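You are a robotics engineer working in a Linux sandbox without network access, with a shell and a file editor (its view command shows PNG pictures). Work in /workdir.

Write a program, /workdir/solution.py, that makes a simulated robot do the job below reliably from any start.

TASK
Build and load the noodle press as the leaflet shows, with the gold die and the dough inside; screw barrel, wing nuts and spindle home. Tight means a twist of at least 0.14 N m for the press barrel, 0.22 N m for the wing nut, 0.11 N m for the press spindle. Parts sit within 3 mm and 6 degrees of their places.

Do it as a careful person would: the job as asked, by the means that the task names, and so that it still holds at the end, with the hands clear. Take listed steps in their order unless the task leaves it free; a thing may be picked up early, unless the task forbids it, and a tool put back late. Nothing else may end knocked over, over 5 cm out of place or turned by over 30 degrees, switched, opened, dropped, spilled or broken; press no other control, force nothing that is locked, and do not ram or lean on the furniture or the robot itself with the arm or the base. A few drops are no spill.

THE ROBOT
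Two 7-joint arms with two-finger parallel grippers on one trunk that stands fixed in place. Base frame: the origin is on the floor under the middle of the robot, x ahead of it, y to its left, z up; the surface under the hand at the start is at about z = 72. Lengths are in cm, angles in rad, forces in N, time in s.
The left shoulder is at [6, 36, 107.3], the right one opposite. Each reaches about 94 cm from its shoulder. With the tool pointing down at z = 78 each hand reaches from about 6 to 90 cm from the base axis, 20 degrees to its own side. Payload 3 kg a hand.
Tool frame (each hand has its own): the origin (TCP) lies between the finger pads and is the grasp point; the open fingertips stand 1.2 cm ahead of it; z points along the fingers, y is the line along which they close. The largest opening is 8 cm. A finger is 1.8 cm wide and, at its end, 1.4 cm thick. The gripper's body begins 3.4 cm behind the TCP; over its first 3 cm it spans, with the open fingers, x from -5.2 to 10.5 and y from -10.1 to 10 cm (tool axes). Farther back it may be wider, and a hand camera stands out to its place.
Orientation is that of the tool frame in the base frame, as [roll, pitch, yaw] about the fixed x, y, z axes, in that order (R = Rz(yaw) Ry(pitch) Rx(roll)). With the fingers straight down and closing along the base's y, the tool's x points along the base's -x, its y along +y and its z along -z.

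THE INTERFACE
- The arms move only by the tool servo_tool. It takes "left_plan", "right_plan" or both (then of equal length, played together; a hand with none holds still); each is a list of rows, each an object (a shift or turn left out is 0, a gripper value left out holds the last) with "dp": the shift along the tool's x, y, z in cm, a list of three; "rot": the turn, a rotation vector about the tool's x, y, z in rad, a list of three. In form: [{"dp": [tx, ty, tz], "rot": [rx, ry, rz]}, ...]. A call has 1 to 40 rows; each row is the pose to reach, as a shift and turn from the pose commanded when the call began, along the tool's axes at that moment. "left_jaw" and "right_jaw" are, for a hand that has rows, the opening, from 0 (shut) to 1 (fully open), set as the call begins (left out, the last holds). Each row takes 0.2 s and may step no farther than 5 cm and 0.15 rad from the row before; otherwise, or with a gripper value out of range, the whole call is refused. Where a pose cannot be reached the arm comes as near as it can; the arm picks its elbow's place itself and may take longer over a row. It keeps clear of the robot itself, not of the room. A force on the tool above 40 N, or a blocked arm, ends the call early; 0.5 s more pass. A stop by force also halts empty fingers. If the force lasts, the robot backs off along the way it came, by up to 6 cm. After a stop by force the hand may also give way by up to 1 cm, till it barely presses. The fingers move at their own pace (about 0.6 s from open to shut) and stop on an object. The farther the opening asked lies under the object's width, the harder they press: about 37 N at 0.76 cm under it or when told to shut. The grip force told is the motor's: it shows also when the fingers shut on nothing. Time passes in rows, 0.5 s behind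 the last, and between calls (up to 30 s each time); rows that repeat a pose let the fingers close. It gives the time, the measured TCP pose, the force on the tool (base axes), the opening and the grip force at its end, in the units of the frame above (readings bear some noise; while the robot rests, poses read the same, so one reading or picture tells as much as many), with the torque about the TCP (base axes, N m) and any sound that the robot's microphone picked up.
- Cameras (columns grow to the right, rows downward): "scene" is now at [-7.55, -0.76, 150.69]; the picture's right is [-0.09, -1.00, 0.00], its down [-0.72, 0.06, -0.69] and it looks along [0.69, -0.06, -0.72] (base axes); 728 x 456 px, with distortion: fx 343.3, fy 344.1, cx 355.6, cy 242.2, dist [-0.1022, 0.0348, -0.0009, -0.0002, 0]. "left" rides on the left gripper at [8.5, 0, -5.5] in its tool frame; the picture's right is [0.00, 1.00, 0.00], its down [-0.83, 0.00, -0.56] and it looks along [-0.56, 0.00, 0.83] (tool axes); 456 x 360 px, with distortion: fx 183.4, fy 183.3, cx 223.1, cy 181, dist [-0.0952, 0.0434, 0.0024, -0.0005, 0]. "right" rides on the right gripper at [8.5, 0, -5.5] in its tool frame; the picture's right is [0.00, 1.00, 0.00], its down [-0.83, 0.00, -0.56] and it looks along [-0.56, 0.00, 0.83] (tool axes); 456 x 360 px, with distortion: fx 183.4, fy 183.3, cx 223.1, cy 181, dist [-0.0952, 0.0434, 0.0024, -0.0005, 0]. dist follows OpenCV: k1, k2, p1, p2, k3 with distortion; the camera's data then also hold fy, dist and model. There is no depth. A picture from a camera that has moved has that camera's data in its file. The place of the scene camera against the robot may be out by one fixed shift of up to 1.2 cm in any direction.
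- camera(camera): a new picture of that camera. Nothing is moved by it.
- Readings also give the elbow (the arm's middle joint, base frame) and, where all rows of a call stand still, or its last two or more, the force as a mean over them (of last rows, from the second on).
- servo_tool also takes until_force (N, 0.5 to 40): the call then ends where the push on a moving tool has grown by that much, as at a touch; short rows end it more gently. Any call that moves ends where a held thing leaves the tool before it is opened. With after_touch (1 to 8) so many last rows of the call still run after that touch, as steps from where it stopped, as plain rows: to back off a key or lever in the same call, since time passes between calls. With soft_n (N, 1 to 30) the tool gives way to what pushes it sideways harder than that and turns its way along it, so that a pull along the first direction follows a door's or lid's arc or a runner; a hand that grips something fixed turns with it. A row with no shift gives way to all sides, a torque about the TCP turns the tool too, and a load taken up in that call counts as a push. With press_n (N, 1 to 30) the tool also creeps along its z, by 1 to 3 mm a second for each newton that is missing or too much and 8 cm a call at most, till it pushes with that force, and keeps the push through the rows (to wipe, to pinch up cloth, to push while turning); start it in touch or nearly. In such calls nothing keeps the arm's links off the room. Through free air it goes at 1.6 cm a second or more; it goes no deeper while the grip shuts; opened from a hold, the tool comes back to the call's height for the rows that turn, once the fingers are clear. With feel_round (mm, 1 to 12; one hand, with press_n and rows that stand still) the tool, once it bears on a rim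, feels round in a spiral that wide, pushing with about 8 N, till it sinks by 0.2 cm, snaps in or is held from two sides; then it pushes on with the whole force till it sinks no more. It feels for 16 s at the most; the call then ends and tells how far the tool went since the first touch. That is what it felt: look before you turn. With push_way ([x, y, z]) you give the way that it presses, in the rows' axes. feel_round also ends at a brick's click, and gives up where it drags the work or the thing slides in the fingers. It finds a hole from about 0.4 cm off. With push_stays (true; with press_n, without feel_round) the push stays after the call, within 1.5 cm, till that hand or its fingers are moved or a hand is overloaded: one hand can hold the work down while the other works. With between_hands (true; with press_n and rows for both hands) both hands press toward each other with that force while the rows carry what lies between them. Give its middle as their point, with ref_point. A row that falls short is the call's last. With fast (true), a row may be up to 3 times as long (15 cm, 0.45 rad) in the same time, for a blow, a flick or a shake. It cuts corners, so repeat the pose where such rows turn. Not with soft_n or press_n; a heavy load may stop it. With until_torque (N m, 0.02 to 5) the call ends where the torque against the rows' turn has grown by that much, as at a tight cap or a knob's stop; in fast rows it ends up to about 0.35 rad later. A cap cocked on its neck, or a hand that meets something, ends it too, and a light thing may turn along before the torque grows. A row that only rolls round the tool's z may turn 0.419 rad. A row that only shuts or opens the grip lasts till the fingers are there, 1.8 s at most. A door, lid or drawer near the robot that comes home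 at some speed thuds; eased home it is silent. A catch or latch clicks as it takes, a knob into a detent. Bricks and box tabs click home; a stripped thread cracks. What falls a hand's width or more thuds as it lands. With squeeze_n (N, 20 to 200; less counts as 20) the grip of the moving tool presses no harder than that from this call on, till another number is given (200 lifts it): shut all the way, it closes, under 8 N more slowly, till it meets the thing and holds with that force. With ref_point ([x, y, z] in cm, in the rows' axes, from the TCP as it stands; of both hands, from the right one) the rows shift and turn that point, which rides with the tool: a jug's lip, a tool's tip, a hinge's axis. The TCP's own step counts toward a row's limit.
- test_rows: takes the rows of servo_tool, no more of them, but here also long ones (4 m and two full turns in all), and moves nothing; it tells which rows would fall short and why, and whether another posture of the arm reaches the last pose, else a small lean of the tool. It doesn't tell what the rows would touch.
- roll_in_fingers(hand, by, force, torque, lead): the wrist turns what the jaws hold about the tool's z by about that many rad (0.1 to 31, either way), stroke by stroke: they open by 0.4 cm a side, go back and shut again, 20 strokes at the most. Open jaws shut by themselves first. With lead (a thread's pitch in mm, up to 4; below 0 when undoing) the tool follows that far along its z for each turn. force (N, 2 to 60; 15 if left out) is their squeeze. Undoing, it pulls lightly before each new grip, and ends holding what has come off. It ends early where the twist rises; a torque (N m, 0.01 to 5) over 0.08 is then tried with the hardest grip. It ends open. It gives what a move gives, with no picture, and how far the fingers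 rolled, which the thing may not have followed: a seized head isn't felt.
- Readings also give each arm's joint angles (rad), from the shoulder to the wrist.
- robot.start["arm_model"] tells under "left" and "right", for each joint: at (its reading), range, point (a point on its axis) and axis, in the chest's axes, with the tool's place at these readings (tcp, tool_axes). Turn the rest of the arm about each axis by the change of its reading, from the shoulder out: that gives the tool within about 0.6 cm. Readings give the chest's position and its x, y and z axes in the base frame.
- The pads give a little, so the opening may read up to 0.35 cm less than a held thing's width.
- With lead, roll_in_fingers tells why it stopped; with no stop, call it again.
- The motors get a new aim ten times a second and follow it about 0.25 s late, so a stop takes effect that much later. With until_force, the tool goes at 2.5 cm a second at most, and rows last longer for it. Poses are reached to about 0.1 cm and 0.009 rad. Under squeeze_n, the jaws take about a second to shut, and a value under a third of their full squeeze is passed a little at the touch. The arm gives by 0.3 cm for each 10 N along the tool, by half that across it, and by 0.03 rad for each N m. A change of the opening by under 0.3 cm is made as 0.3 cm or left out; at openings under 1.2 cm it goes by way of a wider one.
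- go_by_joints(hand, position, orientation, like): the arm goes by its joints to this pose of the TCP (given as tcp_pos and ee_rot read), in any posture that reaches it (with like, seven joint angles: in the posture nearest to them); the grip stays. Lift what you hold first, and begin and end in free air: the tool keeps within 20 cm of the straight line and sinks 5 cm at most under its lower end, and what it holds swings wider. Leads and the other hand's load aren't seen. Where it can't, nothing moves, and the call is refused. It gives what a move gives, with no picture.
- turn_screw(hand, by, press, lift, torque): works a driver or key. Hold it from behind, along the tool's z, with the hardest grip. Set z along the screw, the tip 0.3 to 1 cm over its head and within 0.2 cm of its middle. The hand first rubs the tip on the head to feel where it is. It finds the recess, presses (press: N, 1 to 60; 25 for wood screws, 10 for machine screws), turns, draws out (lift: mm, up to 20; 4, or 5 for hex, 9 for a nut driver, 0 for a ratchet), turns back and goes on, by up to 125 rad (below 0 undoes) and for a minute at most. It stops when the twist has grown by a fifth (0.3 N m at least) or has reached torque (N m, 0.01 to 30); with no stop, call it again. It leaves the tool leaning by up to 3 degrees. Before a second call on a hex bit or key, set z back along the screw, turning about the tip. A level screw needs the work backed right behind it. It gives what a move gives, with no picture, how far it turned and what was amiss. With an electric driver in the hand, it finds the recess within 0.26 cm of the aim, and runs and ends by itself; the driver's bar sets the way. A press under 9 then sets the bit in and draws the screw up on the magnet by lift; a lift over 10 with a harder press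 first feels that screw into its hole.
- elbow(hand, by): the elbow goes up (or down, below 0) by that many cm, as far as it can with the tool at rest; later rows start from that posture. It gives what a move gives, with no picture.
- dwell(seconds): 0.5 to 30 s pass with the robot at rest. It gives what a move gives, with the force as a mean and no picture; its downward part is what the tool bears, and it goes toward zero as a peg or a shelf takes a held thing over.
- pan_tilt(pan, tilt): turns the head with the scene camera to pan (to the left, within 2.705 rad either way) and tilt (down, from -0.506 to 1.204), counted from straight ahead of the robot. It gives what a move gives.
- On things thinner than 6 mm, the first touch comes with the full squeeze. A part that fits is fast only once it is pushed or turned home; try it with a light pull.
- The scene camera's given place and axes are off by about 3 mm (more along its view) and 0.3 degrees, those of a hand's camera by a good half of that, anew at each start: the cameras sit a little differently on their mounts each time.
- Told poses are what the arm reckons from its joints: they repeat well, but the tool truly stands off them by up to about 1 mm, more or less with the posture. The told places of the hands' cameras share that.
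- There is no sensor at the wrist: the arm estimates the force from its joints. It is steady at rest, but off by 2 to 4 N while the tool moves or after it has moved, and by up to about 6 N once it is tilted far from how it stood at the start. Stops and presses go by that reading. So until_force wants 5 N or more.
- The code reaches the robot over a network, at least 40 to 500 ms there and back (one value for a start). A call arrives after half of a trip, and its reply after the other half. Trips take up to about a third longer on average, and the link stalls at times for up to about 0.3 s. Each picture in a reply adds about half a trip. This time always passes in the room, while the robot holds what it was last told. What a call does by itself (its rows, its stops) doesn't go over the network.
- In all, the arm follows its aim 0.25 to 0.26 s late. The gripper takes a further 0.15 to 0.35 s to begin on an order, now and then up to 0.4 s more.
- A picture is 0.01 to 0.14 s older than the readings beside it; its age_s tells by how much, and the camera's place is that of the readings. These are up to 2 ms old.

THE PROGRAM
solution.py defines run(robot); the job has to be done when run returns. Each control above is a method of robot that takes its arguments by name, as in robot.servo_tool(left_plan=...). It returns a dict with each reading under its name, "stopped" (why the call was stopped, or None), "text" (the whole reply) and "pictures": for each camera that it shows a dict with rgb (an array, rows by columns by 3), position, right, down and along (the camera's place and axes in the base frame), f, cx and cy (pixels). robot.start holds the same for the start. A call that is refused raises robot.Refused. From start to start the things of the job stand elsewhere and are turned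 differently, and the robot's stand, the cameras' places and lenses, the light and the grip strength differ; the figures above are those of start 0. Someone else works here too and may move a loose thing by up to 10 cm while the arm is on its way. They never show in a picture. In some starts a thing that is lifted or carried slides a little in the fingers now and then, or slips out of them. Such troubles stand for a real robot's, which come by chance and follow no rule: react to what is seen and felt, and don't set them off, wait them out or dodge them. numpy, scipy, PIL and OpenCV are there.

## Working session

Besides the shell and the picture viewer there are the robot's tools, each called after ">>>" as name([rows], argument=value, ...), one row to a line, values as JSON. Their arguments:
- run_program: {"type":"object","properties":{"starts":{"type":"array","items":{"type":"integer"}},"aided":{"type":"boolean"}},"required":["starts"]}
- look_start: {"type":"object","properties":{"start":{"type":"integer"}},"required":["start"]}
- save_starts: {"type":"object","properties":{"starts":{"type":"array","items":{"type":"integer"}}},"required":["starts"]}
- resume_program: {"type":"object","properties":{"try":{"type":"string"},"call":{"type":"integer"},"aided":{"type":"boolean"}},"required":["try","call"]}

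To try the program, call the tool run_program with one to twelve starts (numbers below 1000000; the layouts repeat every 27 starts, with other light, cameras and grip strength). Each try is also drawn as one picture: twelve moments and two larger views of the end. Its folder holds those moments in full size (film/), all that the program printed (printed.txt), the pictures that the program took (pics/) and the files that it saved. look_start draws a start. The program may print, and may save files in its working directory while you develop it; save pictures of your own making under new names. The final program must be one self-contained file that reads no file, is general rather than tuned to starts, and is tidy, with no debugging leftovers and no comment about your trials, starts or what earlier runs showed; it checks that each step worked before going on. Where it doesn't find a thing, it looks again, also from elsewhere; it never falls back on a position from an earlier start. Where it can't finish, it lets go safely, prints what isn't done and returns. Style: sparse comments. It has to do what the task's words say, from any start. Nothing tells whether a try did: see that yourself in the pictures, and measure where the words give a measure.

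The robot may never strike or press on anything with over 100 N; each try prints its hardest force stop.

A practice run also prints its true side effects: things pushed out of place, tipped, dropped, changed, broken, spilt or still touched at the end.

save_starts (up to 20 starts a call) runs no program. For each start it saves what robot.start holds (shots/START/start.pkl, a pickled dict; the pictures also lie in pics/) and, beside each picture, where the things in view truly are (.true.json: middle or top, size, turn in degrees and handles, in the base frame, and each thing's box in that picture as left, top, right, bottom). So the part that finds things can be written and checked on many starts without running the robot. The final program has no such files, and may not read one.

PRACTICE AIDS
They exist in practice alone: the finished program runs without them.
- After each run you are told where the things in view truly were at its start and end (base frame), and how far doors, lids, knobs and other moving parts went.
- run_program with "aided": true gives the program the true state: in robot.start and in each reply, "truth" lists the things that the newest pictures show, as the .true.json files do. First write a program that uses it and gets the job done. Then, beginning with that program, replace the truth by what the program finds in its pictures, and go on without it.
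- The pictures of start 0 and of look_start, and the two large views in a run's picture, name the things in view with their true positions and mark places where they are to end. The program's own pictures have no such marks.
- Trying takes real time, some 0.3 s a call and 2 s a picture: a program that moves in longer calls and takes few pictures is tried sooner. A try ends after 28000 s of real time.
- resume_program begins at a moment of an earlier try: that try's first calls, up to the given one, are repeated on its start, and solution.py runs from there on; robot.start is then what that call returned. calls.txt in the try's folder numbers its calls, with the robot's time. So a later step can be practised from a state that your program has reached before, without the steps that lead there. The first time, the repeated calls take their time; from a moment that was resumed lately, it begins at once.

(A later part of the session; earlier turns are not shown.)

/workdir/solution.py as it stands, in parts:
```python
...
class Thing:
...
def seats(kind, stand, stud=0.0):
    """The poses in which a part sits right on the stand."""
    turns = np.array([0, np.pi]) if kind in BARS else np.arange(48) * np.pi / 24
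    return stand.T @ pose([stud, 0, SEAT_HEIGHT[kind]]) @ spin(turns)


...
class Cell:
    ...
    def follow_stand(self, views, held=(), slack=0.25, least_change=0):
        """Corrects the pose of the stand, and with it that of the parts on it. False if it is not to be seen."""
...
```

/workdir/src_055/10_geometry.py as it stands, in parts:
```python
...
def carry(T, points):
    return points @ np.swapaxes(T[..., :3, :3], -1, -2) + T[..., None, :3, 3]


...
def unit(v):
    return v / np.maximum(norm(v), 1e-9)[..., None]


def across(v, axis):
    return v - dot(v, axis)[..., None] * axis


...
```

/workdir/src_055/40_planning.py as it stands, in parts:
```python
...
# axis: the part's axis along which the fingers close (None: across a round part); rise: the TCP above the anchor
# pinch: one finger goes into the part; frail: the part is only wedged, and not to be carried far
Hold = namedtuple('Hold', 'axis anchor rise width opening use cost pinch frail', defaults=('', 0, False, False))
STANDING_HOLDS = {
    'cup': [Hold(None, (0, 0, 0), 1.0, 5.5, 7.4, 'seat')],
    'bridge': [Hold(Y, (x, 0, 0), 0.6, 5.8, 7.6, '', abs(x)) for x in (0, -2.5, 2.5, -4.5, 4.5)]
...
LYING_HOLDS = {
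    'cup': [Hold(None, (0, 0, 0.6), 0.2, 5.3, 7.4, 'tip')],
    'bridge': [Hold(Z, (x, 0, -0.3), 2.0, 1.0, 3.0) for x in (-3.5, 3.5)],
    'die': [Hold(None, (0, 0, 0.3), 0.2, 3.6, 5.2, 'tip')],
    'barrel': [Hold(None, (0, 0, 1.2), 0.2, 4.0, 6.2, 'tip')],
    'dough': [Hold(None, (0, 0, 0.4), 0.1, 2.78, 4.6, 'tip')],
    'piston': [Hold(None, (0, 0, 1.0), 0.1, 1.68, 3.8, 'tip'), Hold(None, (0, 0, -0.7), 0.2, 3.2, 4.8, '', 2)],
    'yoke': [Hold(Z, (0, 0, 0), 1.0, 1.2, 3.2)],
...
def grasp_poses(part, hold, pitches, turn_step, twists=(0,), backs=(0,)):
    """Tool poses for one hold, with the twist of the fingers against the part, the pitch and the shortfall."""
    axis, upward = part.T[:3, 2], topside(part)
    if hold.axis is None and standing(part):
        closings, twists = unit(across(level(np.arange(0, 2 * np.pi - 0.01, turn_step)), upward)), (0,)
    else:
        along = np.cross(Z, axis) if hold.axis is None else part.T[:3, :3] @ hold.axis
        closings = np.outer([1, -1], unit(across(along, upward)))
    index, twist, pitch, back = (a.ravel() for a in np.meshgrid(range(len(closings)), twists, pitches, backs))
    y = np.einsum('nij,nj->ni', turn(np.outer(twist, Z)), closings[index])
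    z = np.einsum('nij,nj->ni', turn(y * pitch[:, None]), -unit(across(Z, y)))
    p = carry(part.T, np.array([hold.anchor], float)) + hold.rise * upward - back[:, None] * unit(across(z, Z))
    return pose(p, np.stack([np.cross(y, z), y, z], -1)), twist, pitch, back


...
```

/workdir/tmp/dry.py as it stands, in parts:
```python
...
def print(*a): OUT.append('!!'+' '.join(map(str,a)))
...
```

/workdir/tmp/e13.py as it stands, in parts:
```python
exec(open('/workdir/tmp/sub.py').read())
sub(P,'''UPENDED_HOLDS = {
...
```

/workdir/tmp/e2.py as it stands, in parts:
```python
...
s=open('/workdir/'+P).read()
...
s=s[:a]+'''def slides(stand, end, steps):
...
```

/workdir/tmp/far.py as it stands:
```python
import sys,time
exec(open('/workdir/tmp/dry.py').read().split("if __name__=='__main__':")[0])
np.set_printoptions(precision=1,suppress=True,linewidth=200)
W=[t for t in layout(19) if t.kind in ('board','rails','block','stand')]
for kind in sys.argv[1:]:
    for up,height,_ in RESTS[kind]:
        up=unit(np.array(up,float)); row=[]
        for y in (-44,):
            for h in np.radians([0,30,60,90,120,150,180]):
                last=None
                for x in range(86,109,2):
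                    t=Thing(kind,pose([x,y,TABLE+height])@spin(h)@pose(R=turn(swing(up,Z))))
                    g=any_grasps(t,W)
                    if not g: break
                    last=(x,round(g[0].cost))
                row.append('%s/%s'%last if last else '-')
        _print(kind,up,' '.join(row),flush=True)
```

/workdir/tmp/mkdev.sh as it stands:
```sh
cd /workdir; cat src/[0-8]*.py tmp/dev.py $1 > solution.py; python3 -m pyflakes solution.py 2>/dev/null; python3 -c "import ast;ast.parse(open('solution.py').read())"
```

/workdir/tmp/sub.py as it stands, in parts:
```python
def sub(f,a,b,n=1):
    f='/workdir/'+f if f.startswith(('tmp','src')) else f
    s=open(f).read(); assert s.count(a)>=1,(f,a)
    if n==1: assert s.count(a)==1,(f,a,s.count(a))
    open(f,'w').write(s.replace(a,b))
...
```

```bash
cd /workdir; rm -rf src_056; cp -r src src_056; python3 - <<'E'
exec(open('/workdir/tmp/sub.py').read())
sub(P,"""# pinch: one finger goes into the part; frail: the part is only wedged, and not to be carried far
Hold = namedtuple('Hold', 'axis anchor rise width opening use cost pinch frail', defaults=('', 0, False, False))
""","""# pinch: one finger goes into the part; frail: the part is only wedged, and not to be carried far
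# rims: the fingers take the two ends by their near rims, so the rise counts back along the fingers
Hold = namedtuple('Hold', 'axis anchor rise width opening use cost pinch frail rims', defaults=('', 0, False, False, False))
""")
sub(P,"""    'cup': [Hold(None, (0, 0, 0.6), 0.2, 5.3, 7.4, 'tip')],""","""    'cup': [Hold(None, (0, 0, 0.6), 0.2, 5.3, 7.4, 'tip'), Hold(Z, (0, 0, 0), 2.6, 3.55, 5.8, '', 25, rims=True)],""")
sub(P,"""    'barrel': [Hold(None, (0, 0, 1.2), 0.2, 4.0, 6.2, 'tip')],""","""    'barrel': [Hold(None, (0, 0, 1.2), 0.2, 4.0, 6.2, 'tip'), Hold(Z, (0, 0, 0), 2.3, 5.75, 8.0, '', 25, rims=True)],""")
sub(P,"""    'dough': [Hold(None, (0, 0, 0.4), 0.1, 2.78, 4.6, 'tip')],""","""    'dough': [Hold(None, (0, 0, 0.4), 0.1, 2.78, 4.6, 'tip'), Hold(Z, (0, 0, 0), 0.5, 2.87, 4.6, '', 25, rims=True)],""")
sub(P,"""    'piston': [Hold(None, (0, 0, 1.0), 0.1, 1.68, 3.8, 'tip'), Hold(None, (0, 0, -0.7), 0.2, 3.2, 4.8, '', 2)],""",
"""    'piston': [Hold(None, (0, 0, 1.0), 0.1, 1.68, 3.8, 'tip'), Hold(None, (0, 0, -0.7), 0.2, 3.2, 4.8, '', 2),
               Hold(Z, (0, 0, 0), 0.4, 3.1, 5.4, '', 25, rims=True)],""")
sub(P,"""    p = carry(part.T, np.array([hold.anchor], float)) + hold.rise * upward - back[:, None] * unit(across(z, Z))""",
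"""    p = carry(part.T, np.array([hold.anchor], float)) + hold.rise * (-z if hold.rims else upward) - back[:, None] * unit(across(z, Z))""")
E
grep -n "base += 0 if hold.axis" src/40_planning.py
sed -i 's/range(86,109,2)/np.arange(80,109,1.5)/; s/(-44,)/(-42,)/; s/\[0,30,60,90,120,150,180\]/[0,15,30,45,60,90,165,180]/; s/^        up=unit(np.array(up,float)); row=\[\]/        up=unit(np.array(up,float)); row=[]\n        if abs(up[2])>0.7: continue/' tmp/far.py
(timeout 500 python3 tmp/far.py barrel cup > tmp/far1.txt 2>&1 & timeout 500 python3 tmp/far.py piston dough > tmp/far2.txt 2>&1; wait); cat tmp/far1.txt tmp/far2.txt
```

```text
163:        base += 0 if hold.axis is None or standing(part) else 20 * max(0, abs(part.up @ hold.axis) - 0.35)
barrel [ 0.   1.  -0.1] 96.5/36 95.0/31 95.0/32 92.0/31 89.0/4 89.0/3 96.5/36 96.5/36
cup [0.  1.  0.1] 96.5/32 96.5/39 95.0/32 93.5/36 92.0/10 92.0/6 96.5/32 96.5/32
piston [ 0.   0.9 -0.3] 93.5/31 92.0/33 93.5/39 92.0/8 93.5/8 95.0/13 93.5/31 93.5/31
dough [0. 1. 0.] 93.5/31 92.0/32 93.5/38 92.0/10 92.0/6 93.5/11 93.5/31 93.5/31
```

```bash
cd /workdir; cat > tmp/x208.py <<'E'

_ff=Cell.find_furnishings
def ff(s,views):
    new=not s.stand
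    _ff(s,views)
    if new:
        s.built=[Thing(k,seats(k,s.stand)[0]) for k in ('cup','bridge','die')]
        s.follow_stand(views,slack=0.5)
Cell.find_furnishings=ff
STEPS=STEPS[3:5]
E
bash tmp/mkdev.sh tmp/x208.py; tail -14 solution.py
```

```text
        hands={n:(h.parked,dict(h.lens.__dict__)) for n,h in cell.hands.items()})
    pickle.dump(DEV['states'],open('states.pkl','wb'))
    log('== %s at call %d'%(kind,DEV['calls']))
    return _install(cell,kind,stud)

_ff=Cell.find_furnishings
def ff(s,views):
    new=not s.stand
    _ff(s,views)
    if new:
        s.built=[Thing(k,seats(k,s.stand)[0]) for k in ('cup','bridge','die')]
        s.follow_stand(views,slack=0.5)
Cell.find_furnishings=ff
STEPS=STEPS[3:5]
```

>>> resume_program(try="056_start208", call=129, aided=true)

```text
start 208: the program ran to its end; ended at 3023 s after 1574 calls; force stops 0; side effects: none; picture: runs/057_start208/film.png
truly, at the start (base frame, cm): press bridge middle [82.0, 18.5, 74.6], turned -90.0 degrees; round-hole die middle [67.3, -1.2, 73.1], turned -81.0 degrees; noodle cup middle [81.8, -23.5, 74.4], turned -14.0 degrees; noodle dough roll middle [70.1, -42.7, 73.6], turned -16.0 degrees; piston middle [65.3, -7.7, 74.1], turned 26.0 degrees; press yoke middle [73.0, 18.5, 74.4], turned -90.0 degrees; press barrel middle [80.4, -38.8, 74.9], turned 100.0 degrees; wing nut middle [89.8, 12.4, 72.8], turned -149.0 degrees; wing nut middle [86.7, -11.6, 73.4], turned 91.0 degrees; press spindle middle [62.9, -16.8, 74.5], turned -74.0 degrees; ribbon die middle [64.0, 22.0, 73.1], turned -90.0 degrees; press stand middle [77.5, -3.0, 81.7], turned -90.0 degrees; noodle press kit board middle [73.0, -3.0, 73.7], turned -90.0 degrees
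truly, at the end (base frame, cm): press bridge middle [76.3, -2.3, 80.0], turned -96.0 degrees; round-hole die middle [76.3, -2.2, 80.7], turned -100.0 degrees; noodle cup middle [76.5, -2.2, 75.4], turned 31.0 degrees; noodle dough roll middle [70.1, -42.7, 73.6], turned -16.0 degrees; piston middle [65.3, -7.7, 74.1], turned 26.0 degrees; press yoke middle [73.0, 18.5, 74.4], turned -90.0 degrees; press barrel middle [98.0, -44.6, 74.4], turned -93.0 degrees; wing nut middle [89.8, 12.4, 72.8], turned -149.0 degrees; wing nut middle [63.2, -32.2, 73.4], turned 17.0 degrees; press spindle middle [62.9, -16.8, 74.5], turned -74.0 degrees; pasta roller crank middle [26.9, -79.9, 88.2], turned to -0.0 degrees (shut 0.0, open 360.0)
truly, parts that move: pasta roller crank turns from 0 (shut) to 360 (open) degrees: -0 at the start, -0 to -0 on the way, -0 at the end
barrel: the barrel could not be taken the right way
barrel: the barrel could not be taken the right way
barrel: the barrel could not be taken the right way
barrel: the barrel could not be taken the right way
barrel: the barrel could not be taken the right way
barrel: the fingers did not close on the barrel as planned
barrel: the barrel was not found
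barrel: the barrel was not found
barrel: the barrel was not found
barrel: the barrel was not found
barrel: the barrel was not found
barrel: the barrel was not found
barrel: the barrel was not found
Not done: barrel, dough
end at 3023 s
```

```bash
cd /workdir; cp runs/056_start200/solution.py solution.py; grep -v -E "again|survey" runs/057_start208/log.txt | head -50 | cut -c1-220; echo ...; grep -n -E "grip|!!|move " runs/057_start208/log.txt | cut -c1-220 | head -30
```

```text
   > ['right hand out of reach, approached as far as the arm can: row 1']
 281 #14 v4 elbow right 0.46 0.29
 285 #19 v7 board board 1.03 [72.88 -3.08 72.6 ] t0 ERR [-0.12 -0.08 -1.1 ] t0
 285 #19 v7 stand stand 0.57 [76.29 -2.28 72.66] t0 y-95.5 ERR [-0.11 -0.08] t0 y-95 1190.42
 312 #23 v9 closely barrel 0.47 [ 96.17 -41.86  74.4 ] t97 ERR [-0.13 -0.06  0.  ] t98
 317 #27 v11 closely barrel 0.54 [ 96.25 -41.85  74.4 ] t97 ERR [-0.05 -0.05  0.  ] t98
== barrel at call 27
 324 #29 v12 look barrel 0.39 [ 94.03 -40.49  74.4 ] t97 ERR [-2.27  1.31  0.  ] t98
 324 #29 v12 wide barrel 0.39 [ 94.03 -40.49  74.4 ] t97 ERR [-2.27  1.31  0.  ] t98
 327 #31 v13 both barrel 0.40 [ 94.02 -40.47  74.4 ] t97 ERR [-2.28  1.33  0.  ] t98 0.54 0.55
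 335 #36 v15 doubt barrel 0.27 [ 96.59 -40.87  74.9 ] t0 ERR [0.29 0.93 0.5 ] t98
 340 #40 v17 closely barrel 0.56 [ 96.19 -41.8   74.4 ] t97 ERR [-0.11 -0.    0.  ] t98
 347 #43 v18 look barrel 0.39 [ 94.05 -40.5   74.4 ] t97 ERR [-2.25  1.3   0.  ] t98
 347 #43 v18 wide barrel 0.39 [ 94.05 -40.5   74.4 ] t97 ERR [-2.25  1.3   0.  ] t98
 350 #45 v19 both barrel 0.39 [ 94.02 -40.52  74.4 ] t97 ERR [-2.28  1.28  0.  ] t98 0.54 0.55
 359 #50 v21 doubt barrel 0.27 [ 96.58 -40.71  74.9 ] t0 ERR [0.28 1.09 0.5 ] t98
 364 #54 v23 closely barrel 0.55 [ 96.26 -41.8   74.4 ] t97 ERR [-0.04 -0.    0.  ] t98
 371 #57 v24 look barrel 0.41 [ 94.07 -40.44  74.4 ] t97 ERR [-2.23  1.36  0.  ] t98
 371 #57 v24 wide barrel 0.41 [ 94.07 -40.44  74.4 ] t97 ERR [-2.23  1.36  0.  ] t98
 375 #59 v25 both barrel 0.40 [ 94.01 -40.46  74.4 ] t97 ERR [-2.29  1.34  0.  ] t98 0.56 0.54
 383 #64 v27 doubt barrel 0.25 [ 94.37 -41.86  74.9 ] t0 ERR [-1.93 -0.06  0.5 ] t98
 388 #68 v29 closely barrel 0.56 [ 96.28 -41.81  74.4 ] t97 ERR [-0.02 -0.01  0.  ] t98
 395 #71 v30 look barrel 0.41 [ 94.08 -40.44  74.4 ] t97 ERR [-2.22  1.36  0.  ] t98
 395 #71 v30 wide barrel 0.41 [ 94.08 -40.44  74.4 ] t97 ERR [-2.22  1.36  0.  ] t98
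 398 #73 v31 both barrel 0.40 [ 94.03 -40.45  74.4 ] t97 ERR [-2.27  1.35  0.  ] t98 0.55 0.55
   > ['right hand out of reach, approached as far as the arm can: row 1']
 405 #76 v31 elbow right -0.40 -0.21
   > ['right hand out of reach, approached as far as the arm can: row 1']
 408 #79 v32 elbow right -0.27 -0.27
 408 #80 v33 doubt barrel 0.26 [ 96.53 -40.81  74.9 ] t0 ERR [0.23 0.99 0.5 ] t98
 413 #84 v35 closely barrel 0.56 [ 96.22 -41.8   74.4 ] t97 ERR [-0.08  0.    0.  ] t98
 421 #87 v36 look barrel 0.41 [ 94.09 -40.44  74.4 ] t97 ERR [-2.21  1.36  0.  ] t98
 421 #87 v36 wide barrel 0.41 [ 94.09 -40.44  74.4 ] t97 ERR [-2.21  1.36  0.  ] t98
 423 #89 v37 both barrel 0.40 [ 94.03 -40.46  74.4 ] t97 ERR [-2.27  1.34  0.  ] t98 0.56 0.55
   > ['right hand out of reach, approached as far as the arm can: row 1']
 431 #92 v37 elbow right -0.41 -0.22
   > ['right hand out of reach, approached as far as the arm can: row 1']
 434 #95 v38 elbow right -0.28 -0.28
 434 #96 v39 doubt barrel 0.27 [ 96.57 -40.82  74.9 ] t0 ERR [0.27 0.98 0.5 ] t98
 439 #100 v41 closely barrel 0.57 [ 96.23 -41.78  74.4 ] t97 ERR [-0.07  0.02  0.  ] t98
 447 #103 v42 look barrel 0.40 [ 94.05 -40.52  74.4 ] t97 ERR [-2.25  1.28  0.  ] t98
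 447 #103 v42 wide barrel 0.40 [ 94.05 -40.52  74.4 ] t97 ERR [-2.25  1.28  0.  ] t98
 449 #105 v43 both barrel 0.40 [ 94.05 -40.49  74.4 ] t97 ERR [-2.25  1.31  0.  ] t98 0.55 0.55
   > ['right hand out of reach, approached as far as the arm can: row 1']
 457 #108 v43 elbow right -0.42 -0.42
   > ['right hand out of reach, approached as far as the arm can: row 1']
 461 #111 v44 elbow right -0.48 -0.26
 461 #112 v45 doubt barrel 0.26 [ 96.59 -40.91  74.9 ] t0 ERR [0.29 0.89 0.5 ] t98
 466 #116 v47 closely barrel 0.31 [ 94.6  -41.92  74.9 ] t0 ERR [-1.7  -0.12  0.5 ] t98
 488 #133 v55 board board 1.03 [72.87 -3.07 72.6 ] t0 ERR [-0.13 -0.07 -1.1 ] t0
...
125:!! barrel: the barrel could not be taken the right way
233:!! barrel: the barrel could not be taken the right way
343:!! barrel: the barrel could not be taken the right way
472:!! barrel: the barrel could not be taken the right way
580:!! barrel: the barrel could not be taken the right way
685:2317 #1220 v463 move barrel 43.55 [ 96.32 -41.83  74.4 ] t97 right hold((0, 0, 0), 5.75, '') [ 67.22 -24.93  76.65]
686:2331 #1224 v463 grip barrel 1.22 21.70 [0.03 0.03 0.11]
687:!! barrel: the fingers did not close on the barrel as planned
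732:!! barrel: the barrel was not found
774:!! barrel: the barrel was not found
795:!! barrel: the barrel was not found
812:!! barrel: the barrel was not found
833:!! barrel: the barrel was not found
871:!! barrel: the barrel was not found
892:!! barrel: the barrel was not found
893:!! Not done: barrel, dough
```

```bash
cd /workdir; rm -rf src; cp -r src_056 src; for s in $(seq 200 211); do cmp solution.py runs/056_start$s/solution.py || echo DIFF $s; done; echo compared; python3 -c "import ast;ast.parse(open('solution.py').read());print('parses')"; grep -n -E "^import|^from" solution.py; echo "leftovers:"; grep -n -E "\bnote\(|\bopen\(|pickle|truth|imwrite|imread|DEV\b|rims" solution.py; echo; for s in $(seq 200 211); do echo "$s: $(sort runs/056_start$s/printed.txt | uniq -c | sed 's/^ *//' | tr '\n' ';')"; done
```

```text
compared
parses
2:import itertools
3:from collections import namedtuple
4:from functools import cached_property
6:import cv2
7:import numpy as np
8:from scipy.spatial.transform import Rotation
leftovers:

200: 1 The press is built and loaded.;1 nut: the fingers did not close on the nut as planned;1 nut: the fingers did not get down beside the nut;
201: 1 The press is built and loaded.;
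202: 1 The press is built and loaded.;
203: 1 The press is built and loaded.;1 nut: the fingers did not close on the nut as planned;
204: 1 The press is built and loaded.;1 dough: the dough is not in the fingers as it was taken;1 nut: the fingers did not close on the nut as planned;
205: 1 The press is built and loaded.;
206: 1 The press is built and loaded.;2 bridge: the bridge slipped in the fingers;1 die: the die is not in its place;1 nut: the fingers did not close on the nut as planned;1 nut: the nut slipped in the fingers;2 piston: the piston slipped in the fingers;1 spindle: the spindle slipped in the fingers;
207: 1 The press is built and loaded.;
208: 1 Not done: barrel, dough, piston, yoke, nut, nut, spindle;1 barrel: the barrel slipped in the fingers;8 barrel: there is no way to take the barrel;
209: 1 The press is built and loaded.;1 nut: the fingers did not close on the nut as planned;
210: 1 The press is built and loaded.;
211: 1 The press is built and loaded.;3 barrel: the barrel slipped in the fingers;
```

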